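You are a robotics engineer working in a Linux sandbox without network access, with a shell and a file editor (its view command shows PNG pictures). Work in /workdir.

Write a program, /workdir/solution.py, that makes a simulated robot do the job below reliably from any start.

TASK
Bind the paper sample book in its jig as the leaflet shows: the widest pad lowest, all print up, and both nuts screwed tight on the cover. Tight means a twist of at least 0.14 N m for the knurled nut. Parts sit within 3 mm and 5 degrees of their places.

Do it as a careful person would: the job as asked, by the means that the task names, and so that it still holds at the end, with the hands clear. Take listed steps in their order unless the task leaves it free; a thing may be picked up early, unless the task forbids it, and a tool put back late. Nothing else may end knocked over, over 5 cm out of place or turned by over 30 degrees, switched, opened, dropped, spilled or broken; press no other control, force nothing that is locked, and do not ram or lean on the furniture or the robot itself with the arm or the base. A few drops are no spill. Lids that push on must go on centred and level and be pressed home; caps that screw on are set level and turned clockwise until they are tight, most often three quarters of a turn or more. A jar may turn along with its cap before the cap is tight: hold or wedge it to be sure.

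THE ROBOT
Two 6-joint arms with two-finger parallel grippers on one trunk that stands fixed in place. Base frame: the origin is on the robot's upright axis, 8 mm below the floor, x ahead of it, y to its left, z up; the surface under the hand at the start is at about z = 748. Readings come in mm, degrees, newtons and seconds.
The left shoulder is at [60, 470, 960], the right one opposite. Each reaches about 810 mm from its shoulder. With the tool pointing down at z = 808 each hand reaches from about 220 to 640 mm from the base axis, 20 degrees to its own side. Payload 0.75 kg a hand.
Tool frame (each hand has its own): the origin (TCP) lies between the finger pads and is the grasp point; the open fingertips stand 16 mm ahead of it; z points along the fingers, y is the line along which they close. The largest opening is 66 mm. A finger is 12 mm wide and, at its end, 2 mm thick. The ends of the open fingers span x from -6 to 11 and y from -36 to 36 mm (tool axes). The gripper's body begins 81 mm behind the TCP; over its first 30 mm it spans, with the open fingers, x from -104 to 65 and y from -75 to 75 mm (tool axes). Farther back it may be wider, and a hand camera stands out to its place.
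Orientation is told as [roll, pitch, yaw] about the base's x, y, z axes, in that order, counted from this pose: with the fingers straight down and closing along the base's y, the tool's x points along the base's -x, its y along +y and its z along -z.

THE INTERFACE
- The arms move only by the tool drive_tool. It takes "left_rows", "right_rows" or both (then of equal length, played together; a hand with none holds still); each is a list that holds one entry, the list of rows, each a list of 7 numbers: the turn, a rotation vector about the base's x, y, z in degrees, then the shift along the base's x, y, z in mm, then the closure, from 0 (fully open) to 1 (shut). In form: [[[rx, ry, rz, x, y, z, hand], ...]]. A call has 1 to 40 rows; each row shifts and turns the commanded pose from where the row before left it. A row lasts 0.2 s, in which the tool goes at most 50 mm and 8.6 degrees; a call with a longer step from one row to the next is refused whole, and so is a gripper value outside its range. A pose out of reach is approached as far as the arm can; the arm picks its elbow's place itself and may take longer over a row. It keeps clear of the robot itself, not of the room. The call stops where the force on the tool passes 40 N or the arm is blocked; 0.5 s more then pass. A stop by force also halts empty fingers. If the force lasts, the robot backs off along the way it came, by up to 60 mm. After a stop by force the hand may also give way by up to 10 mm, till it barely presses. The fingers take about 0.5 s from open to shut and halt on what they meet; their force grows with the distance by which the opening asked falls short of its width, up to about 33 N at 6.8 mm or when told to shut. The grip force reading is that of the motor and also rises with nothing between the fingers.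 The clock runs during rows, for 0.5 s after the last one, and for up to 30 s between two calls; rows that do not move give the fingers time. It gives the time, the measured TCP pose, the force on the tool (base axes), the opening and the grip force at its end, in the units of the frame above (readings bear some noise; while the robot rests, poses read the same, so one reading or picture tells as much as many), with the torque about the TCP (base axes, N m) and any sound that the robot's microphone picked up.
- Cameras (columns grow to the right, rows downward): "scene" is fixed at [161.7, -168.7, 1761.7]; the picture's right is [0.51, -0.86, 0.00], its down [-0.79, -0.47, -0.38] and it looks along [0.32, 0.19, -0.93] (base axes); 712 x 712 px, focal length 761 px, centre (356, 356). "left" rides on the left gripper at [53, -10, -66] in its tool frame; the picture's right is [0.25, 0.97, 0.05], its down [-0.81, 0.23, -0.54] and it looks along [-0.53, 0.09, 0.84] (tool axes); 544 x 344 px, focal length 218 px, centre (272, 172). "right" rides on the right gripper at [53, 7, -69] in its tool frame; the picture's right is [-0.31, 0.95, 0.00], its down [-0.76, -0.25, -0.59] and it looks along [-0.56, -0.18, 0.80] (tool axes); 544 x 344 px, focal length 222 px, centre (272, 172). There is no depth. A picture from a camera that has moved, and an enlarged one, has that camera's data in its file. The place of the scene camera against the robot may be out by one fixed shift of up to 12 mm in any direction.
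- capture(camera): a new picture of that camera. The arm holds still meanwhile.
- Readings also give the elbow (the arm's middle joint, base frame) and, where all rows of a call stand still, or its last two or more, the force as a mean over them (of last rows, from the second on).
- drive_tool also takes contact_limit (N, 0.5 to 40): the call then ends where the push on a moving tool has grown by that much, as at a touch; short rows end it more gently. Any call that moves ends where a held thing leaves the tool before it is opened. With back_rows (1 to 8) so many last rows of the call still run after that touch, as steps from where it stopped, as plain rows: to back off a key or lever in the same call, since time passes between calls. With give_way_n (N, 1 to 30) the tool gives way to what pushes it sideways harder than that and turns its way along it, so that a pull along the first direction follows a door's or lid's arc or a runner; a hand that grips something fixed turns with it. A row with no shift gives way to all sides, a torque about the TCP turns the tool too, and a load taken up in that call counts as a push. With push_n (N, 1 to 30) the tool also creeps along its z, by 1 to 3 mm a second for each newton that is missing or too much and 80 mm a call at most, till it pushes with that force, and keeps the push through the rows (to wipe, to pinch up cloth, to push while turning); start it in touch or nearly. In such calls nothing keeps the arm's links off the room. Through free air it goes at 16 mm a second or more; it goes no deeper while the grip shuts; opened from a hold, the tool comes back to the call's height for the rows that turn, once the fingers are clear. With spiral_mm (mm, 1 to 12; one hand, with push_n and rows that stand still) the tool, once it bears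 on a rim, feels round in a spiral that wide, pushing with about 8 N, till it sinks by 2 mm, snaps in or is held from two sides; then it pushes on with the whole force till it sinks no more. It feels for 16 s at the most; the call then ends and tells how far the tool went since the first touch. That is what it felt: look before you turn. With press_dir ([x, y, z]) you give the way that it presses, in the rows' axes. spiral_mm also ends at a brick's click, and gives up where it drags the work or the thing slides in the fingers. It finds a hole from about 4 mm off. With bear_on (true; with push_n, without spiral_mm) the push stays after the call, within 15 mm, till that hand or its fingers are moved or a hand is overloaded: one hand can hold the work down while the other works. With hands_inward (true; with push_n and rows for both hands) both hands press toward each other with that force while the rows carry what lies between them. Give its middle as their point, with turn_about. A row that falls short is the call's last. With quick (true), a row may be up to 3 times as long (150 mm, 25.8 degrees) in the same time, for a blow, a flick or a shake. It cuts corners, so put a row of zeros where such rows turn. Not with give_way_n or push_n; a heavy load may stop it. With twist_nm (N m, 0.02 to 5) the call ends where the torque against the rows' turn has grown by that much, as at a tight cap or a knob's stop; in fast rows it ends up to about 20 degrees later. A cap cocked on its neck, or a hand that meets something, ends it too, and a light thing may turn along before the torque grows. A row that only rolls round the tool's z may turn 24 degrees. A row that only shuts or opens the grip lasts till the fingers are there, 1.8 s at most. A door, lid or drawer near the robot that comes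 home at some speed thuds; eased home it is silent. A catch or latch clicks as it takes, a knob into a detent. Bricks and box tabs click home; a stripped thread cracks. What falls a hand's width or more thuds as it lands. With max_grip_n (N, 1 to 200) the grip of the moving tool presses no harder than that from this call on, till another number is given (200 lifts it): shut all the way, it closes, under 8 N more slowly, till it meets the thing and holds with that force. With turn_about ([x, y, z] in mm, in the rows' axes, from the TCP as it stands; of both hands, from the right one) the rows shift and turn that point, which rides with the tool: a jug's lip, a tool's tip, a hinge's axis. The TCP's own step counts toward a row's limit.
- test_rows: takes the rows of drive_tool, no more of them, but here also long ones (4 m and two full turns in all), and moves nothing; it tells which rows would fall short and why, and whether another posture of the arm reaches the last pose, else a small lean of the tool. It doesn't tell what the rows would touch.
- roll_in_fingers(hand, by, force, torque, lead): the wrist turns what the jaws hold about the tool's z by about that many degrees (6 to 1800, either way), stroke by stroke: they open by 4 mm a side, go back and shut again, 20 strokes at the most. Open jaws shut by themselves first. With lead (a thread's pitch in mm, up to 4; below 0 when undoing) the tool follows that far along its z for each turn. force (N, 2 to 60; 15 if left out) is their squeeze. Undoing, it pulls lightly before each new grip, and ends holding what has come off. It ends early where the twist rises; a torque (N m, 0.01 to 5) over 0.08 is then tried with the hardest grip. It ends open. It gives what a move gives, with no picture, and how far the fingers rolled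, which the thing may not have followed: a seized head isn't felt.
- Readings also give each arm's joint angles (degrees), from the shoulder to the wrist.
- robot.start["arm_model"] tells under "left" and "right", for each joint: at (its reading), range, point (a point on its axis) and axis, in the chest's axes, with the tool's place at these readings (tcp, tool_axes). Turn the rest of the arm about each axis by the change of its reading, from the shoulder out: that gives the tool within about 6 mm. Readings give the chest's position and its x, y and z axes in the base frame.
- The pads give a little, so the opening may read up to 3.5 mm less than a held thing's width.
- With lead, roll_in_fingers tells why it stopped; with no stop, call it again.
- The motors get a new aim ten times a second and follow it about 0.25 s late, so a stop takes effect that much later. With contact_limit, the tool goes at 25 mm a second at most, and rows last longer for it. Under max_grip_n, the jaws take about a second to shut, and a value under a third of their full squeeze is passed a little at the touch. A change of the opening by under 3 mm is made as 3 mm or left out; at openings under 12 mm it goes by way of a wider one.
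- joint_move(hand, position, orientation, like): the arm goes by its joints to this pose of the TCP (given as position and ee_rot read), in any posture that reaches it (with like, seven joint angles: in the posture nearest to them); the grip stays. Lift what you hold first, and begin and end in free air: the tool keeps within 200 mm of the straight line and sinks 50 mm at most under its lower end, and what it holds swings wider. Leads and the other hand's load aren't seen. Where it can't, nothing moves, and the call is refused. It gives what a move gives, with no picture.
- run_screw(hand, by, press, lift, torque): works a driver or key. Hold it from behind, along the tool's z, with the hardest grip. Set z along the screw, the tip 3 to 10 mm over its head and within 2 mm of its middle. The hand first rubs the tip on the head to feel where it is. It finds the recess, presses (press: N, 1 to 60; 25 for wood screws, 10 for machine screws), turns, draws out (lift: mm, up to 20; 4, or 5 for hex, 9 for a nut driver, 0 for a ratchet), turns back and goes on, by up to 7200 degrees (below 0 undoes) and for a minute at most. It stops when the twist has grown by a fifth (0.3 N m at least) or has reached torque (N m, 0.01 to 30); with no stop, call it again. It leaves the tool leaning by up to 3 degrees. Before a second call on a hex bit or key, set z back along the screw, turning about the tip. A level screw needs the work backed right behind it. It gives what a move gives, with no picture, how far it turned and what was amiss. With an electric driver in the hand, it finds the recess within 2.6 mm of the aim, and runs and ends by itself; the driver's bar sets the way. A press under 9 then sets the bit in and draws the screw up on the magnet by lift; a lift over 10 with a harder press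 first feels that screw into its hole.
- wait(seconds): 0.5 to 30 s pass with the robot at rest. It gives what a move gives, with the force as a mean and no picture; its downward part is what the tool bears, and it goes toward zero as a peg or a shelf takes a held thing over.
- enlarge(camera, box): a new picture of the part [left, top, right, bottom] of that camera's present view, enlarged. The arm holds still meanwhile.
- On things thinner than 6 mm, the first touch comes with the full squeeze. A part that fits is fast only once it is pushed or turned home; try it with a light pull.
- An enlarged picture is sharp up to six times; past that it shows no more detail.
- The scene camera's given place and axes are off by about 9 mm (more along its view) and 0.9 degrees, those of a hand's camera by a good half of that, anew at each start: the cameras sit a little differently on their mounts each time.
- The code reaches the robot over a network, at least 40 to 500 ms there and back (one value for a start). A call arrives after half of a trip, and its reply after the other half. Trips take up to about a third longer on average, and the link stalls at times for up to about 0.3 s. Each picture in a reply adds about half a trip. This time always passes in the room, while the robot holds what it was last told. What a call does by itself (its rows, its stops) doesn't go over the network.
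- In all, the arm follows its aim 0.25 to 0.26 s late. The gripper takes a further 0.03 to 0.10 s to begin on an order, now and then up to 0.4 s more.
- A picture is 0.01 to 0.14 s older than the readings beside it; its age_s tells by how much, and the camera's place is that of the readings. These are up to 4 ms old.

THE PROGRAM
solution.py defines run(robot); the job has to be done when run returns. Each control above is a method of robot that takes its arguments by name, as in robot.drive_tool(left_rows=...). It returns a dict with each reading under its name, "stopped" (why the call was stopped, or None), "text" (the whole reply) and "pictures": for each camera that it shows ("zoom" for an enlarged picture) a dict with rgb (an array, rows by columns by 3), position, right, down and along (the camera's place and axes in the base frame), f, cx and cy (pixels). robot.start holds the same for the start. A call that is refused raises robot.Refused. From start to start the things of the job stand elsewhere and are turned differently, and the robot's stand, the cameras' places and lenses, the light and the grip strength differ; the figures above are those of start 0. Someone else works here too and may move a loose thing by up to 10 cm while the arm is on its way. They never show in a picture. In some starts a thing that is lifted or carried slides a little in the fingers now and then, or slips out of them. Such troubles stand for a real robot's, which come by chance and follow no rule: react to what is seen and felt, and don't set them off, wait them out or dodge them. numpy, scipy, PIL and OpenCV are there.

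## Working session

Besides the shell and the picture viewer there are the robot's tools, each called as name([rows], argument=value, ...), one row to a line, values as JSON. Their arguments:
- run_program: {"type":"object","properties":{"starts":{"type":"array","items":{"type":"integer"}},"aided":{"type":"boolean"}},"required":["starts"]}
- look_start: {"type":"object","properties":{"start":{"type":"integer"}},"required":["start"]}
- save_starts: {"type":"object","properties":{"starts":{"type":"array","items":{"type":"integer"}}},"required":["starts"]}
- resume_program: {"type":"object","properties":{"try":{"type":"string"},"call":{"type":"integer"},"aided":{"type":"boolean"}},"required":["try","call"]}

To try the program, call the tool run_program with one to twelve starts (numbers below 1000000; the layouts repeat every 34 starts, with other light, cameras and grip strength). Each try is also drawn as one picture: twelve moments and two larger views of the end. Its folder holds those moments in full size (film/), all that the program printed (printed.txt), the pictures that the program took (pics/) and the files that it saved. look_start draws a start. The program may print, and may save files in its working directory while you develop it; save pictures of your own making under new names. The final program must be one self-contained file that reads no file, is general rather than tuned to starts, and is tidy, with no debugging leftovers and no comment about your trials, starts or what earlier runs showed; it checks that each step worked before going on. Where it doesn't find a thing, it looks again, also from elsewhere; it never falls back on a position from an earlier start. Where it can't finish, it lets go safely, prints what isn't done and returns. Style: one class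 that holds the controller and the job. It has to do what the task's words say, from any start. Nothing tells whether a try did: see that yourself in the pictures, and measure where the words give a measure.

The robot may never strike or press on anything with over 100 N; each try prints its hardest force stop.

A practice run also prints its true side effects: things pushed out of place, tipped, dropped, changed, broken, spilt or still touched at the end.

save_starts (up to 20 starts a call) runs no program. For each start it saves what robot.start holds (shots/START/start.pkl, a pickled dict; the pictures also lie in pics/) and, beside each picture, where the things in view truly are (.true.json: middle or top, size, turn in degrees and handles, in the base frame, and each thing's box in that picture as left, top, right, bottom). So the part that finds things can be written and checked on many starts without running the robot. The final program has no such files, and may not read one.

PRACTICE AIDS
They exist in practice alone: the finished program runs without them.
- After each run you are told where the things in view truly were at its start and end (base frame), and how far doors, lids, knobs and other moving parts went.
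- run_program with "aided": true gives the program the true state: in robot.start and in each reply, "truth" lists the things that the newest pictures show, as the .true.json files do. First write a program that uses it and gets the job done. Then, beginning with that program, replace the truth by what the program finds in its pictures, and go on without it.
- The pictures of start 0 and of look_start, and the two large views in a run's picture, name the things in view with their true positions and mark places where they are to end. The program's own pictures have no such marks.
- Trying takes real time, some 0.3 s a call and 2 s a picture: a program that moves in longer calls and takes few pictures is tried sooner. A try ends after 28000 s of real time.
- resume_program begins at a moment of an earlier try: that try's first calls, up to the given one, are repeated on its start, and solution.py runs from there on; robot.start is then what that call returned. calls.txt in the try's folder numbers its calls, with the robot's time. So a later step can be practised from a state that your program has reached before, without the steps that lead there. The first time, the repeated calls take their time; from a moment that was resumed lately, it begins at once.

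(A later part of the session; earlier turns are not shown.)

View /workdir/pics/a.png

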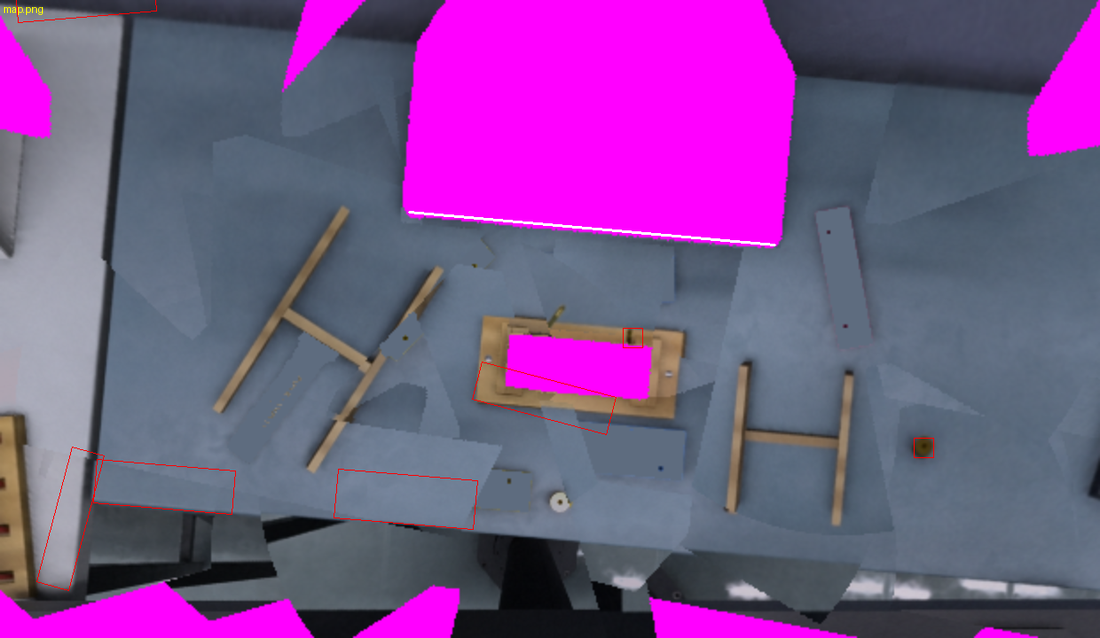

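```bash
cd /workdir; ls runs | tail -3; cat src/g_bind.py src/h_job.py; cat exp/plans.py
```

```text
022_start2
023_start2
024_start2
    # ---- Binding ----

    def post_edges(self, eye):
        """The outlines of what shows of the posts above the stack, in the board's frame."""
        groups = []
        for x in (-POST_X, POST_X):
            foot, top = (np.array([x, POST_Y, z]) * self.scale for z in (self.stack + 2, POST_TOP - 1.5))
            out = unit(np.cross(Z, eye - foot)) * POST_RADIUS * self.scale
            groups.append(np.vstack([edge(foot + sign * out, top + sign * out, -sign * 0.6 * out, 14) for sign in (-1, 1)]))
        return groups

    def seat(self, kind):
        """Where a part belongs on the stack."""
        return self.board @ pose(np.array([0, POST_Y, self.stack]) * self.scale - self.holes(kind).mean(0))

    def view_book(self, arm):
        """Looks at the book from two sides, and measures where its posts stand within the jig's play."""
        arm.closure, views = 0.0, []
        for _ in range(2):
            self.visit(arm, apply(self.jig @ pose(15 * Z), self.outline("wood")), 215, unlike=views)
            self.sight_jig(self.look(arm, apply(self.jig, self.outline("wood"))), self.jig, (3, 1.5, 1), 0.6)
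            views.append(self.look(arm, apply(self.jig, grid((-82, 82), (-28, 28), (self.stack, POST_TOP)) * self.scale), 5))
        views = [(view, self.camera(view)) for view in views]
        found = self.fit(self.post_edges, self.jig, (0.5, 0.5, 0.01, 0.01, 0.01, 0.4), views, (2, 1.2, 0.8))
        self.board = found.pose if found.share > 0.3 else self.jig
        return views

    def engage(self, arm, seat):
        """Lowers the held thing over the posts onto its seat; tells whether it is still held."""
        kind = arm.held.kind
        tips = (POST_TOP - self.stack) * self.scale
        self.travel(arm, seat @ pose(Z * (tips + 26)) @ inv(arm.held.pose), CARRY_HEIGHT)
        for attempt in range(5):
            if not self.check_held(arm):
                return False
            aim = seat @ pose(apply(turned(Z, 137.5 * attempt), X * 0.45 * np.sqrt(max(attempt - 1, 0))))
            self.line(arm, aim @ pose(Z * (tips + 14)) @ inv(arm.held.pose))
            for level in [*np.arange(tips - 6, 2, -7), -1]:
                left = self.lower(arm, aim @ pose(Z * level) @ inv(arm.held.pose))
                if not self.check_held(arm):
                    return False
                height = apply(inv(seat) @ self.tool(arm) @ arm.held.pose, self.holes(kind))[:, 2].max()
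                if height < 2.5:
                    return True
                if left > 0.5 or height > level + 3:
                    break
            self.line(arm, aim @ pose(Z * (tips + 24)) @ inv(arm.held.pose))
        raise RuntimeError(f"the {NAMES[kind]} does not go over the posts")

    def add(self, kind):
        """Puts a pad or the cover over the posts and down on the stack."""
        for _ in range(4):
            arm, seat = self.fetch(kind, self.seat(kind))
            self.engage(arm, seat)
            self.let_go(arm)
            self.stack += SIZES[kind][2]
            found = self.fit(self.model(kind), seat, (2, 2, 3, 2, 2, 2), self.view_book(arm), (4, 2, 1))
            if found.share > 0.5 and np.abs(to_vector(inv(seat) @ found.pose)).max() < 2.5:
                return
            self.stack -= SIZES[kind][2]
            raise RuntimeError("not seated")


    # ---- Screwing ----

    def strokes(self, seat):
        """The arm, the grasp and the nut's poses, clockwise, that make the longest stroke at a post."""
        choices = []
        for arm, lean in product(self.arms, range(0, 46, 5)):
            grasp = self.grasp("brass", 0, lean, 0)
            tools = [seat @ pose(8 * Z, -Z * yaw) @ grasp for yaw in range(0, 360, 5)]
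            easy = [self.strain(arm, tool) < 1 and min(self.clearance(apply(tool, BODY))) > 15 for tool in tools]
            for run, in ndimage.find_objects(ndimage.label(easy * 2)[0]):
                yaws = 5 * np.arange(run.start, run.stop)
                choices.append((np.ptp(yaws) - lean, Record(arm=arm, grasp=grasp, yaws=yaws)))
        if not choices:
            raise RuntimeError("a post cannot be reached")
        return max(choices, key=lambda choice: choice[0])[1]
    # ---- The job ----

    def prepare(self):
        for arm in self.arms:
            self.calibrate(arm)
        self.board = self.jig
        self.survey()


def run(robot):
    BookBinder(robot).prepare()
import sys; sys.path.insert(0,'/workdir')
from core import *; from truth import *
for s in range(34):
    T=truth(s)+(truth(s+34))
    if not T: continue
    b=BookBinder(Record(start=start(s))); bb=[t for t in T if t['name']=='back board'][0]; b.scale=bb['size'][0]/160; b.jig=b.board=pose((*bb['centre'][:2],bb['foot_top_z'][0]),Z*bb['yaw']); b.table=b.jig[2,3]-8*b.scale
    L=[t for t in T if t['name']=='leaflet']
    b.leaflet=Record(pose=pose((*L[0]['centre'][:2],b.table),Z*L[0]['yaw'])@pose(-Y*L[0]['size'][1]/2),width=L[0]['size'][0],height=L[0]['size'][2]) if L else Record(pose=b.jig@pose((0,152,-8)),width=430,height=275)
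    loc=(b.cells-b.jig[:2,3])@b.jig[:2,:2]; b.map[(loc[...,1]>-190)&(loc[...,1]<150)|(np.abs(loc[...,0])>280)&(loc[...,1]>0)]=0; b.map[(np.abs(loc)<(115,50)).all(2)]=1
    out=[]; seen=set()
    for t in T:
        if (t['name'],tuple(t['centre'])) in seen: continue
        seen.add((t['name'],tuple(t['centre'])))
        k={'front cover':'dark','knurled nut':'brass'}.get(t['name']) or (min(list(SIZES)[:4],key=lambda k:abs(SIZES[k][1]*b.scale-t['size'][1])) if t['name']=='sample pad' else None)
        if not k: continue
        place=pose(t['centre']-Z*t['size'][2]/2,Z*t['yaw']); b.stack=4+10*list(SIZES).index(k) if k!='brass' else 48
        seat=b.seat(k) if k!='brass' else b.board@pose(np.array([-55,17,48])*b.scale)
        try: p=b.plan(k,place,seat); out.append('%s %s %.1f%s'%(k[:2],p.take.arm.name[0],p.cost,'' if p.direct else '*'))
        except RuntimeError as e: out.append(k+' FAIL %s %s'%(t['centre'],t['yaw']))
    print(s,' | '.join(sorted(out)))
```

```bash
cd /workdir; ls; wc -l src/*; cat build.sh; cat src/a_head.py src/b_arm.py
```

```text
L
build.sh
core.py
ed.py
exp
mont.py
pics
plot.py
rec.py
replay.py
runs
shots
solution.py
src
start0
tools_truth.py
truth.py
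  112 src/a_head.py
  203 src/b_arm.py
  186 src/c_see.py
   87 src/d_fit.py
  102 src/dev.txt
  153 src/e_cal.py
  197 src/f_pick.py
   78 src/g_bind.py
   11 src/h_job.py
 1129 total
#!/bin/bash
# build.sh [main file]: core.py = final program; solution.py = core + practice hooks + main
cd /workdir; cat src/[a-z]_*.py > core.py
if [ -n "$1" ]; then cat core.py src/dev.txt "$1" > solution.py; else cp core.py solution.py; fi
python3 -c "import ast;ast.parse(open('solution.py').read())"
"""Binds the paper sample book: four pads and the cover go over the posts, two nuts hold them.

The arms' readings are off by degrees, so each arm is first calibrated against the jig with its own
camera. Things are found by colour and measured by fitting their edges. Poses are 4 x 4 matrices;
lengths are in mm and angles in degrees.
"""
from itertools import product
from types import SimpleNamespace as Record

import cv2
import numpy as np
from numpy.linalg import inv, norm
from scipy import ndimage
from scipy.spatial.transform import Rotation

X, Y, Z = np.eye(3)

# The arm.
UPPER_ARM, ELBOW_OFFSET, FOREARM, HAND = 300.0, 60.0, 300.0, 199.7
JOINT_LOW = np.array([-100, -80, 30, -150, 15, -171])
JOINT_HIGH = np.array([100, 66, 165, 150, 122, 171])
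PARKED = np.array([-10.0, -25, 105, 0, 95, 0])
FULL_OPENING = 66.0
FRICTION = 2.5  # The upward force that a freely sinking hand reads.
FINGERTIP = np.array([3.4, 0, 16])
# By how much a joint's reading passes its command when it has turned backward, and forward.
TRAIL = np.array([[0.2, 2.8, 0.7, 0.15, 0.25, 0.15], [-0.1, 0.25, 0.2, -0.2, -0.25, -0.15]])
# How far the joints' readings, the arm's base and the camera's mount may be off.
CALIBRATION_DOUBT = np.array([[1, 1, 1, 2, 2, 2], [1, 1, 1, 0.1, 0.1, 0.1], [0.8, 0.8, 1, 0.3, 0.3, 0.2]])

# The things at full size; their common scale is measured. A thing's frame lies in the middle of its
# lower face, x along it and y toward the edge with the holes. The jig's lies in its upper face.
PLATE = (230.0, 100.0, 8.0)
BOARD = (160.0, 56.0, 4.0)
POST_X, POST_Y, POST_TOP, POST_RADIUS = 55.0, 17.0, 56.0, 2.5
HOLE_INSET, HOLE_RADIUS, NUT_BORE, NUT_HEAD = 11.0, 3.25, 2.8, 10.0
SIZES = {"blue": (160.0, 56.0, 10.0), "green": (160.0, 50.0, 10.0), "yellow": (160.0, 44.0, 10.0),
         "pink": (160.0, 38.0, 10.0), "dark": (160.0, 32.0, 4.0), "brass": (22.0, 22.0, 14.0)}
NAMES = {"blue": "blue pad", "green": "green pad", "yellow": "yellow pad", "pink": "pink pad",
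         "dark": "front cover", "brass": "nut"}
LEAFLET_LEAN = 30.0

GRIP, CARRY_HEIGHT, REGRASP_COST = 200.0, 45.0, 2.0

# Redness, yellowness and lightness against the table's (logarithms), and how much each may differ.
TINTS = {"table": ((0, 0, -0.08), (0.07, 0.09, 0.25)),
         "blue": ((-0.08, -0.14, 0.40), (0.10, 0.10, 0.17)),
         "green": ((-0.18, 0.36, 0.23), (0.11, 0.15, 0.30)),
         "yellow": ((0.19, 0.95, 0.36), (0.10, 0.28, 0.25)),
         "pink": ((0.48, 0.24, 0.44), (0.14, 0.15, 0.30)),
         "dark": ((0.13, 0.20, -0.62), (0.10, 0.12, 0.30)),
         "brass": ((0.35, 1.35, -0.45), (0.15, 0.45, 0.5)),
         "wood": ((0.37, 0.72, 0.02), (0.14, 0.25, 0.30)),
         "white": ((0.15, 0.25, 0.68), (0.12, 0.15, 0.28))}

# The map of the table: its first cell, its cells' size and their number.
MAP_ORIGIN, MAP_CELL, MAP_SHAPE = np.array([130.0, -620.0]), 2.0, (360, 620)
UNSEEN = 9.0


def pose(shift=(0, 0, 0), turn=(0, 0, 0)):
    """The pose with this origin and this rotation vector."""
    matrix = np.eye(4)
    matrix[:3, :3] = cv2.Rodrigues(np.radians(np.asarray(turn, float)))[0]
    matrix[:3, 3] = shift
    return matrix


def turned(axis, angle):
    return pose(turn=axis * angle)


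def from_vector(vector):
    return pose(vector[:3], vector[3:])


def to_vector(matrix):
    return np.r_[matrix[:3, 3], Rotation.from_matrix(matrix[:3, :3]).as_rotvec(degrees=True)]


def apply(matrix, points):
    return np.asarray(points) @ matrix[:3, :3].T + matrix[:3, 3]


def unit(vectors):
    return vectors / np.maximum(norm(vectors, axis=-1, keepdims=True), 1e-9)


def grid(*axes):
    return np.array(list(product(*axes)), float)


def edge(start, end, inward, count, side=(0, 0, 0)):
    """Samples of an edge, each four points: on it, along it, inside it, and at its side's foot."""
    points = np.linspace(start, end, count)
    along = 0.1 * unit(points[-1] - points[0])
    return np.stack([points, points + along, points + inward, points + side], 1)


# In the tool's frame: corners around one shut finger, and points on the gripper's body and the wrist.
FINGER = np.vstack([grid((-2.5, 9.5), (-1, 3.5), (17,)), grid((-17, 18.5), (3, 21), (-25,)),
                    grid((-28, 29), (6, 34), (-58,)), grid((-28, 29), (6, 34), (-80,))])
BODY = np.vstack([grid(np.linspace(-28, 28, 5), np.linspace(-68, 68, 9), (-58,)),
                  grid((-30, 0, 30), np.linspace(-75, 75, 11), (-81, -130)),
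                  grid((40, 52, 65), np.linspace(-40, 40, 7), (-66, -100)),
                  grid(np.linspace(-104, -40, 6), np.linspace(-32, 32, 6), (-97,)),
                  grid((-120,), (-32, 0, 32), (-123, -145)), grid((-45, 45), (-45, 45), (-170, -230))])


class BookBinder:
    """Controls both arms and does the job."""

    def __init__(self, robot):
        self.robot = robot
        self.arms = [self.new_arm("left", -1), self.new_arm("right", 1)]
        self.scale = 0.96
        self.table = 742.0
        self.jig = self.board = self.leaflet = None
        self.sightings = []
        self.cast = np.zeros(3)
        self.stack = BOARD[2]
        self.map = np.full(MAP_SHAPE + (3,), UNSEEN, np.float32)
        self.cells = MAP_ORIGIN + MAP_CELL * np.moveaxis(np.indices(MAP_SHAPE), 0, -1)

    def new_arm(self, name, side):
        start = self.robot.start
        picture = start["pictures"][name]
        arm = Record(name=name, side=side, shoulder=np.array([60.0, -470 * side, 960]),
                     offsets=np.zeros(6), base=np.eye(4), mount_error=np.eye(4), finger_fit=np.eye(4),
                     mount=inv(self.read_pose(start, name)) @ self.picture_pose(picture),
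                     closure=0.0, synced=False, parked=False, held=None, table_tint=None)
        self.read(arm, start)
        arm.command = arm.joints - TRAIL.mean(0)
        arm.wide = self.new_view(arm, picture)
        return arm

    # ---- The arms' geometry ----

    @staticmethod
    def read_pose(reply, name):
        tool = pose(reply[name + "_position"])
        tool[:3, :3] = Rotation.from_euler("xyz", reply[name + "_ee_rot"], degrees=True).as_matrix()
        return tool @ turned(Y, 180)

    def read(self, arm, reply):
        arm.joints = self.inverse(arm, self.read_pose(reply, arm.name))
        arm.opening = reply[arm.name + "_opening"]
        arm.force, arm.torque = reply[arm.name + "_force"][2], reply[arm.name + "_torque"][2]

    @staticmethod
    def forward(arm, joints):
        """The tool's pose as the robot reckons it from these joint angles."""
        waist, shoulder, elbow, forearm, wrist, roll = joints
        return (pose(arm.shoulder, Z * arm.side * waist) @ turned(Y, shoulder)
                @ pose((ELBOW_OFFSET, 0, UPPER_ARM), Y * (elbow - 90))
                @ pose(X * FOREARM, X * arm.side * forearm) @ turned(Y, wrist)
                @ turned(X, arm.side * roll) @ pose(X * HAND, Y * 90))

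    @staticmethod
    def inverse(arm, tool):
        """Undoes forward; for a pose out of reach the elbow comes out straight."""
        wrist = tool[:3, 3] - HAND * tool[:3, 2] - arm.shoulder
        span, upper = norm(wrist), np.hypot(UPPER_ARM, ELBOW_OFFSET)
        crook = np.arctan2(ELBOW_OFFSET, UPPER_ARM)
        bend, lift = np.arccos(np.clip([(span ** 2 - upper ** 2 - FOREARM ** 2) / (2 * upper * FOREARM),
                                        (span ** 2 + upper ** 2 - FOREARM ** 2) / (2 * upper * span)], -1, 1))
        waist, shoulder, elbow = np.degrees([np.arctan2(wrist[1], wrist[0]),
                                             np.arccos(wrist[2] / span) - lift - crook, bend + crook])
        rest = turned(Y, 90 - shoulder - elbow) @ turned(Z, -waist) @ tool
        return np.r_[arm.side * waist, shoulder, elbow,
                     np.degrees([arm.side * np.arctan2(rest[1, 2], -rest[2, 2]), np.arccos(rest[0, 2]),
                                 arm.side * np.arctan2(rest[0, 1], -rest[0, 0])])]

    def tool(self, arm, joints=None):
        """The tool's true pose at these readings, or now."""
        return arm.base @ self.forward(arm, (arm.joints if joints is None else joints) + arm.offsets)

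    def solve(self, arm, tool):
        """The readings at which the tool truly has this pose."""
        return self.inverse(arm, inv(arm.base) @ tool) - arm.offsets

    def strain(self, arm, tool):
        """A cost that grows toward the joints' limits and is infinite past them."""
        joints = self.solve(arm, tool)
        room = np.minimum(joints - JOINT_LOW, JOINT_HIGH - joints)
        return np.exp(-room / [5, 4, 10, 20, 8, 5]).sum() if room.min() > 0 else np.inf

    # ---- Keeping clear ----

    def clearance(self, points):
        """How far the points keep above the table's things, and how far from the leaflet."""
        level = np.where(np.abs(points[:, 1]) > 520, 125.0, 22.0)
        if self.jig is not None:
            local = apply(inv(self.jig), points) / self.scale
            on_book = (np.abs(local[:, :2]) < (88, 36)).all(1)
            at_post = np.hypot(np.abs(local[:, 0]) - POST_X, local[:, 1] - POST_Y) < 14
            level[on_book] = (PLATE[2] + max(self.stack, 12)) * self.scale
            level[at_post] = (PLATE[2] + POST_TOP + 6) * self.scale
        return (points[:, 2] - self.table - level).min(), self.leaflet_gap(points).min()

    def leaflet_gap(self, points):
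        if self.leaflet is None:
            return 545 + 0.55 * (points[..., 2] - self.table) - points[..., 0]
        across, back, up = np.moveaxis(apply(inv(self.leaflet.pose), points), -1, 0)
        lean = np.radians(LEAFLET_LEAN)
        return np.max([np.abs(across) - self.leaflet.width / 2, up - self.leaflet.height,
                       up * np.sin(lean) - back * np.cos(lean)], 0)

    def route(self, arm, start, goal, height):
        """Joint angles from start to goal that keep the hand and its load over height and off the leaflet."""
        tips = grid((-1, 10), (-36, 36), (16,))
        if arm.held:
            tips = np.vstack([tips, apply(arm.held.pose, self.outline(arm.held.kind))])
        count = int(np.abs((goal - start) / [4, 4, 5, 6, 6, 7]).max()) + 3
        tools = [self.tool(arm, joints) for joints in np.linspace(start, goal, count)]
        needs = np.zeros((count, 3))
        for need, tool in zip(needs, tools):
            body, ends = apply(tool, BODY), apply(tool, tips)
            need[2] = max(0, self.table + height - ends[:, 2].min(), 15 - self.clearance(body)[0],
                          12 - self.clearance(ends)[0])
            while need[0] < 250 and self.leaflet_gap(np.vstack([body, ends]) + need * [-1, 0, 1]).min() < 15:
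                need[0] += 5
        apart = np.abs(np.subtract.outer(np.arange(count), np.arange(count)))
        needs = (needs[None] - 12 * np.maximum(apart - 1, 0)[..., None]).max(1) * [-1, 0, 1]
        path = [self.solve(arm, pose(need) @ tool) for need, tool in zip(needs, tools)]
        path = np.unwrap([start] + path, period=360, axis=0)[1:]
        return list(np.clip(path, JOINT_LOW - 3, JOINT_HIGH + 3)) + [goal]

    # ---- Moving ----

    def drive(self, arm, commands, speed=220.0, rest=0, **options):
        """Sends the arm through these joint commands; tells whether nothing stopped it."""
        rows, joints, ahead = [], arm.command, list(commands)[::-1]
        while ahead:
            start, end = self.forward(arm, joints), self.forward(arm, ahead[-1])
            turn, shift = to_vector(end @ inv(start))[3:], end[:3, 3] - start[:3, 3]
            count = np.ceil(max(norm(shift) / (0.2 * speed), norm(turn) / 8.4))
            if count > 1:
                ahead.append(joints + (ahead[-1] - joints) / count)
            else:
                joints = ahead.pop()
                rows.append((np.r_[turn, shift, arm.closure].tolist(), joints))
        rows += [([0.0] * 6 + [arm.closure], joints)] * rest
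        for first in range(0, len(rows), 40):
            batch, steps = zip(*rows[first:first + 40])
            reply = self.robot.drive_tool(**{arm.name + "_rows": [list(batch)]}, **options)
            self.read(arm, reply)
            arm.command = steps[-1]
            if reply["stopped"] or "out of reach" in reply["text"]:
                arm.command, arm.synced = arm.joints - TRAIL.mean(0), False
                return False
        return True

    def sync(self, arm):
        """Makes the robot's commanded pose known again; the hand has to be in free air."""
        joints = np.clip(arm.joints - TRAIL.mean(0), JOINT_LOW, JOINT_HIGH)
        tool = self.forward(arm, joints)
        angles = Rotation.from_matrix((tool @ turned(Y, 180))[:3, :3]).as_euler("xyz", degrees=True)
        self.read(arm, self.robot.joint_move(hand=arm.name, position=tool[:3, 3].tolist(),
                                             orientation=angles.tolist(), like=np.insert(joints, 2, 0).tolist()))
        arm.command, arm.synced = joints, True

    def follow(self, arm, path, **options):
        """Leads the readings along a path, commanding each joint ahead by as much as it trails."""
        path = np.array(path)
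        forward = 0.5 + 0.5 * np.clip(np.diff([arm.joints, *path], axis=0) / 0.15, -1, 1)
        trail = (1 - forward) * TRAIL[0] + forward * TRAIL[1]
        return self.drive(arm, [arm.joints - 0.7 * trail[0] - 0.3 * TRAIL.mean(0), *(path - trail)], **options)

    def line(self, arm, goal, speed=100.0, **options):
        """Moves the tool straight to a pose."""
        start = self.tool(arm)
        change = to_vector(inv(start) @ goal)
        count = int(max(norm(change[:3]) / 20, norm(change[3:]) / 6)) + 1
        path = [self.solve(arm, start @ from_vector(change * (k + 1) / count)) for k in range(count)]
        return self.follow(arm, np.clip(path, JOINT_LOW - [3, 3, 12, 3, 3, 3], JOINT_HIGH + 3), speed=speed, **options)

    def lower(self, arm, goal, step=3.0, press=5.0):
        """Goes on down to a pose in steps that undo the drift; gives the height that is left.

        It ends early where the tool presses with about that force, or falls far behind its command.
        """
        height, behind = (self.tool(arm) - goal)[2, 3], 0.0
        while height > 0.5 and arm.synced and behind < 2 * press and (behind < 2 or arm.force < FRICTION + press):
            down = min(step, height + 1)
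            here, ahead = (self.solve(arm, pose(Z * level) @ goal) for level in (height, height - down))
            self.drive(arm, [arm.command + ahead - here + 0.5 * (here - arm.joints)])
            height, before = (self.tool(arm) - goal)[2, 3], height
            behind = max(0.0, behind + down + height - before)
        return height

    def travel(self, arm, goal, height=90.0):
        """Moves the tool through free air to a pose, once the other arm is out of the way."""
        for other in self.arms:
            if other is not arm:
                self.park(other)
        arm.parked = False
        return self.cross(arm, self.solve(arm, goal), height)

    def cross(self, arm, joints, height):
        if not arm.synced:
            rise = self.table + 150 - self.tool(arm)[2, 3]
            if rise > 0:
                self.line(arm, pose(Z * rise) @ self.tool(arm))
            self.sync(arm)
        return self.follow(arm, self.route(arm, arm.joints, joints, height), rest=1)

    def park(self, arm):
        if not arm.parked:
            arm.parked = self.cross(arm, PARKED, 160.0) or self.cross(arm, PARKED, 160.0)

    def spread(self, arm, opening, **options):
        arm.closure = float(np.clip(1 - opening / FULL_OPENING, 0, 1))
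        self.drive(arm, [], rest=2, **options)
```

```bash
cd /workdir; cat src/c_see.py src/d_fit.py
```

```text
    # ---- Pictures ----

    @staticmethod
    def picture_pose(picture):
        axes = np.transpose([picture["right"], picture["down"], picture["along"]])
        return pose(picture["position"], Rotation.from_matrix(axes).as_rotvec(degrees=True))

    def new_view(self, arm, picture):
        view = Record(arm=arm, rgb=np.asarray(picture["rgb"], np.float32), focal=picture["f"],
                      centre=np.array([picture["cx"], picture["cy"]]) - 0.5,
                      joints=self.inverse(arm, self.picture_pose(picture) @ inv(arm.mount)))
        view.free = np.zeros(view.rgb.shape[:2], np.uint8)
        view.free[3:-3, 3:-3] = 1
        return view

    def camera(self, view):
        """The true pose of the camera that took this view."""
        return self.tool(view.arm, view.joints) @ view.arm.mount @ view.arm.mount_error

    def look(self, arm, points=None, margin=12):
        """Takes a picture, enlarged on the points if any are given, and masks the fingers in it."""
        mount = arm.mount @ arm.mount_error
        if points is None:
            picture = self.robot.capture(camera=arm.name)["pictures"][arm.name]
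        else:
            spots = self.pixels(arm.wide, apply(inv(self.tool(arm) @ mount), points))
            size = np.array(arm.wide.free.shape[::-1])
            low = np.clip(spots.min(0) - margin, 0, size - 50)
            high = np.clip(spots.max(0) + margin, low + 50, size)
            box = [int(value) for value in (*low, *high)]
            picture = self.robot.enlarge(camera=arm.name, box=box)["pictures"]["zoom"]
        view = self.new_view(arm, picture)
        arm.joints = view.joints
        for side in (-1, 1):
            self.blank(view, view.free, apply(inv(mount), (FINGER + Y * arm.opening / 2) * [1, side, 1]))
        return view

    def blank(self, view, mask, corners):
        """Clears the mask where the convex body with these corners (camera's frame) shows."""
        steps = np.linspace(0, 1, 12)[:, None, None, None]
        points = (corners[None] * steps + corners[:, None] * (1 - steps)).reshape(-1, 3)
        spots = self.pixels(view, points[points[:, 2] > 4])
        if len(spots) > 2:
            cv2.fillConvexPoly(mask, cv2.convexHull(np.clip(spots, -2e4, 2e4).astype(np.int32)), 0)

    def viewpoints(self, arm, points, distance):
        """Costs and poses of the tool from which its camera sees the points past the open fingers."""
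        target = points.mean(0)
        aims = [turned(Y, angle) @ pose(-arm.mount[:3, 3] * [1, share, 1])
                for angle in (18, 26, 34) for share in (0.3, -0.8)]
        lenses = inv(aims @ arm.mount @ arm.mount_error)
        found = []
        for lean, heading, yaw in product((0, 15, 30), range(0, 360, 45), range(0, 360, 30)):
            if heading and not lean:
                continue
            sight = pose(target, apply(turned(Z, heading), Y * lean)) @ pose(Z * distance, Z * yaw) @ turned(Y, 180)
            spots = self.pixels(arm.wide, np.array([apply(lens, points) for lens in lenses @ inv(sight)]))
            hidden = 1 - np.minimum(self.sample(arm.window, spots) / 15, 1).mean(1)
            tool = sight @ aims[hidden.argmin()]
            cost = self.strain(arm, tool) + 6 * hidden.min()
            if cost < 1.3 and min(self.clearance(apply(tool, BODY))) > 35:
                found.append((cost + (lean / 30) ** 2, tool))
        if not found:
            raise RuntimeError("there is no place to look from")
        return found

    def visit(self, arm, points, distance, unlike=(), like=None):
        """Brings the camera over the points, by a short way and from another side than these views."""
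        target = points.mean(0)
        like = arm.joints if like is None else like
        sides = [unit(self.camera(view)[:3, 3] - target) for view in unlike]

        def cost(choice):
            side = unit((choice[1] @ arm.mount)[:3, 3] - target)
            return (choice[0] + norm(self.solve(arm, choice[1]) - like) / 100
                    + sum(8 * max(0, 0.45 - norm(side - other)) for other in sides))

        self.travel(arm, min(self.viewpoints(arm, points, distance), key=cost)[1])

    # ---- The map of the table ----

    @staticmethod
    def tint(rgb):
        return np.log(rgb + 6) @ np.array([[1, 0.5, 1 / 3], [-1, 0.5, 1 / 3], [0, -1, 1 / 3]], np.float32)

    def likeness(self, tints, kind):
        middle, spread = TINTS[kind]
        unlike = (tints - middle - self.cast * (kind != "table")) / spread
        return (1 / (1 + (np.square(unlike).sum(-1) / 2.5) ** 3)).astype(np.float32)

    def chart(self, view, slant=1.25):
        """Lays a picture flat on the map, leaving out what the leaflet and the book hide."""
        camera = self.camera(view)
        free = view.free.copy()
        if self.leaflet:
            half, height = self.leaflet.width / 2 + 4, self.leaflet.height
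            profile = ((-2, 0), (height * np.tan(np.radians(LEAFLET_LEAN)) - 10, height), (0.75 * height, 0))
            corners = [(x, y, z) for x in (-half, half) for y, z in profile]
            self.blank(view, free, apply(inv(camera) @ self.leaflet.pose, corners))
        if self.board is not None:
            top = self.stack if self.stack < 46 else POST_TOP + 12
            corners = grid((-82, 82), (-30, 30), (0, top)) * self.scale
            self.blank(view, free, apply(inv(camera) @ self.board, corners))
        ground = np.dstack([self.cells, np.full(MAP_SHAPE, self.table + 9)])
        spots = self.pixels(view, apply(inv(camera), ground))
        rays = ground - camera[:3, 3]
        seen = ((self.sample(free, spots, cv2.INTER_NEAREST) > 0) & (rays @ camera[:3, 2] > 20)
                & (norm(rays[..., :2], axis=2) < -slant * rays[..., 2]))
        tints = self.tint(self.sample(cv2.GaussianBlur(view.rgb, (0, 0), 0.6), spots))
        bare = tints[seen & (np.abs(self.cells - (450, 0)) < (170, 450)).all(2)]
        table = view.arm.table_tint
        if table is None:
            table = view.arm.table_tint = np.median(bare[bare[:, 1] <= np.percentile(bare[:, 1], 60)], 0)
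        bare = bare[(np.abs(bare - table) < (0.07, 0.07, 0.6)).all(1)]
        if len(bare) > 500:
            table = np.median(bare, 0)
        self.map[seen] = tints[seen] - table
        return seen

    def spot(self, kind, near=None, reach=0.0, count=1):
        """The scores and poses of the places on the map that look most like a thing."""
        likeness = self.likeness(self.map, kind)
        half = np.array(SIZES.get(kind, PLATE)[:2]) * self.scale / 2
        span = int((norm(half) + 10) / MAP_CELL)
        around = MAP_CELL * np.moveaxis(np.mgrid[-span:span + 1, -span:span + 1], 0, -1)
        yaws = {"wood": range(-108, -71, 3), "brass": (0,)}.get(kind, range(0, 180, 5))
        scores = []
        for yaw in yaws:
            local = np.abs(around @ turned(Z, yaw)[:2, :2])
            outside = norm(local, axis=2) - half[0] if kind == "brass" else (local - half).max(2)
            inside, rim = outside < -1, (outside > 3) & (outside < 10)
            if kind == "wood":
                inside, rim = inside & (outside > -20), rim | (local < (65, 20)).all(2)
            scores.append(cv2.filter2D(likeness, -1, inside / inside.sum() - rim / rim.sum()))
        score, best = np.max(scores, 0), np.argmax(scores, 0)
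        score[np.abs(self.cells[..., 1]) > 540] = -1
        if near is not None:
            score[norm(self.cells - near[:2], axis=2) > reach] = -1
        found = []
        for _ in range(count):
            cell = np.unravel_index(score.argmax(), MAP_SHAPE)
            found.append((score[cell], pose((*self.cells[cell], self.table), Z * yaws[best[cell]])))
            score[norm(self.cells - self.cells[cell], axis=2) < half[0] + 8] = -1
        return found

    def survey(self, offset=0.0):
        """Maps the table with both hands' cameras; the first time, also finds the leaflet."""
        views = []
        for arm in sorted(self.arms, key=lambda arm: arm.parked):
            for x, y, closure in ((430, 130, 1), (270, 130, 1), (270, 330, 1), (500, 370, 1), (570, 380, 0)):
                arm.closure = closure
                self.travel(arm, pose((x - offset, -arm.side * (y + offset), self.table + 280), Y * 180))
                views.append(self.look(arm))
        views.sort(key=lambda view: self.camera(view)[0, 3])
        if self.leaflet is None:
            self.find_leaflet(views)
        self.map[:] = UNSEEN
        for slant, view in product((1.4, 0.8), views):
            self.chart(view, slant)

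    def find_leaflet(self, views):
        """The leaflet stands where a long, straight, white border begins behind the jig."""
        behind = (np.abs(self.cells - self.jig[:2, 3] - (190, 0)) < (100, 370)).all(2)
        white, tints = np.zeros(MAP_SHAPE, bool), []
        for view in views:
            paper = self.chart(view) & behind & (self.likeness(self.map, "white") > 0.4)
            white |= ndimage.binary_opening(paper, np.ones((2, 4)))
            tints.append(self.map[paper])
        columns = np.flatnonzero(white.any(0))
        border = self.cells[white.argmax(0)[columns], columns]
        best = np.zeros(len(border), bool)
        for yaw in np.radians(np.arange(-15, 15, 0.5)):
            depth = border @ (np.cos(yaw), np.sin(yaw))
            level = np.abs(np.subtract.outer(depth, depth)) < 4
            best = max([best, *level], key=np.count_nonzero)
        runs = np.split(border[best], np.flatnonzero(np.diff(border[best, 1]) > 170) + 1)
        border = max(runs, key=len)
        if len(border) * MAP_CELL < 200:
            raise RuntimeError("the leaflet was not found")
        line = np.polyfit(border[:, 1], border[:, 0], 1)
        ends = np.array([(np.polyval(line, y), y, self.table) for y in border[[2, -3], 1]])
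        width = max(norm(ends[1] - ends[0]) + 4, 395)
        self.leaflet = Record(pose=pose(ends.mean(0), Z * (-90 - np.degrees(np.arctan(line[0])))),
                              width=width, height=0.65 * width)
        self.cast = (np.median(np.vstack(tints), 0) - TINTS["white"][0]) * (1, 1, 0)

    # ---- Fitting edges ----

    @staticmethod
    def pixels(view, points):
        """Where points of the camera's frame lie in its picture."""
        return points[..., :2] / np.maximum(points[..., 2:], 1) * view.focal + view.centre

    @staticmethod
    def sample(image, pixels, method=cv2.INTER_LINEAR):
        pixels = np.clip(pixels, -9999, 9999).astype(np.float32)
        values = cv2.remap(image, pixels.reshape(len(pixels), -1, 2), None, method)
        return values.reshape(pixels.shape[:-1] + image.shape[2:])

    def match_edges(self, view, place, samples, reach, colour=None):
        """Seeks each sample's edge within reach; gives its point, pixel, normal and success."""
        seen = apply(place, samples)
        spots = self.pixels(view, seen)
        free = self.sample(view.free, spots, cv2.INTER_NEAREST).all(1)
        if free.sum() < 4:
            return np.zeros((0, 8))
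        on, ahead, inside, foot = spots[free].transpose(1, 0, 2)
        along = unit(ahead - on)
        normal = along[:, ::-1] * [1, -1]
        normal *= np.sign(((on - inside) * normal).sum(1))[:, None]
        side = np.maximum(((foot - on) * normal).sum(1), 0)[:, None]
        span = max(reach * view.focal / np.median(seen[free, 0, 2]), 2.0)
        step = max(span / 24, 0.5)
        count = int(span / step)
        offsets = np.arange(-count - 4, count + 5) * step

        def profile(start):
            line = start[:, None] + normal[:, None] * offsets[:, None]
            return sum(self.sample(view.rgb, line + k * along[:, None], cv2.INTER_CUBIC)
                       for k in (-1, 0, 1)) / 3

        def rise(values):
            return (values[:, 5:-3] + values[:, 6:-2] - values[:, 2:-6] - values[:, 3:-5]) / 2

        if colour is None:
            own = sum(self.sample(view.rgb, inside + k * along) for k in (-2, 0, 2))[:, None] / 3
            colour = np.median(own, 0)
            if reach <= 4:
                colour = colour * np.clip(own.sum(2, keepdims=True) / max(colour.sum(), 1), 0.6, 1.8)
        unlike = norm(profile(on) - colour, axis=2)
        lower = (side > 0) * norm(rise(profile(on + side * normal)), axis=2)
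        score = (np.sqrt(np.maximum(rise(unlike), 0)) + 0.8 * np.sqrt(lower)) ** 2
        score /= 1 + (unlike[:, :-8] / (15 + 0.2 * norm(colour, axis=-1))) ** 4
        offsets = offsets[4:-4]
        best = 1 + np.argmax((score * np.exp(-0.35 * (offsets / span) ** 2))[:, 1:-1], 1)
        before, peak, after = (score[np.arange(len(on)), best + k] for k in (-1, 0, 1))
        between = np.clip((after - before) / np.maximum(4 * peak - 2 * before - 2 * after, 1e-6), -1, 1)
        found = on + normal * (offsets[best] + step * between)[:, None]
        good = (peak > np.where(side[:, 0] > 0, 14, 7)) & (self.sample(view.free, found + 2 * normal, cv2.INTER_NEAREST) > 0)
        return np.c_[samples[free, 0], found, normal, good]

    def fit(self, model, guess, doubt, views, reaches, start=None, colour=None):
        """Fits a model's edges to (view, camera pose) pairs; doubt is the guess's uncertainty."""
        place = guess if start is None else start
        prior = np.diag(1 / np.square(doubt, dtype=float))
        for reach in reaches:
            matches = []
            for view, camera in views:
                local = inv(camera) @ place
                matches.append(np.vstack([self.match_edges(view, local, samples, reach, colour)
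                                          for samples in model(inv(local)[:3, 3]) if len(samples)]))
            for _ in range(4):
                information, gradient, hits = np.zeros((6, 6)), np.zeros(6), []
                for (view, camera), match in zip(views, matches):
                    local = inv(camera) @ place
                    points, found, normal, good = np.split(match, [3, 5, 7], 1)
                    seen = apply(local, points)
                    density = view.focal / np.maximum(seen[:, 2], 1)
                    miss = ((found - self.pixels(view, seen)) * normal).sum(1)
                    slope = np.c_[normal, -(normal * seen[:, :2]).sum(1) / seen[:, 2]]
                    slope = density[:, None] * slope @ local[:3, :3]
                    slope = np.c_[slope, np.radians(np.cross(points, slope))]
                    noise = np.maximum(0.4, 0.15 * reach * density)
                    weight = good[:, 0] / (noise ** 2 + miss ** 2)
                    information += slope.T @ (weight[:, None] * slope)
                    gradient += slope.T @ (weight * miss)
                    hits.append(good[:, 0] * (np.abs(miss) < 2.5 * noise))
                gradient -= prior @ to_vector(inv(guess) @ place)
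                place = place @ from_vector(np.linalg.solve(information + prior, gradient))
        hits = np.concatenate(hits)
        return Record(pose=place, information=information, hits=hits.sum(),
                      share=hits.sum() / max(len(hits), 1))
```

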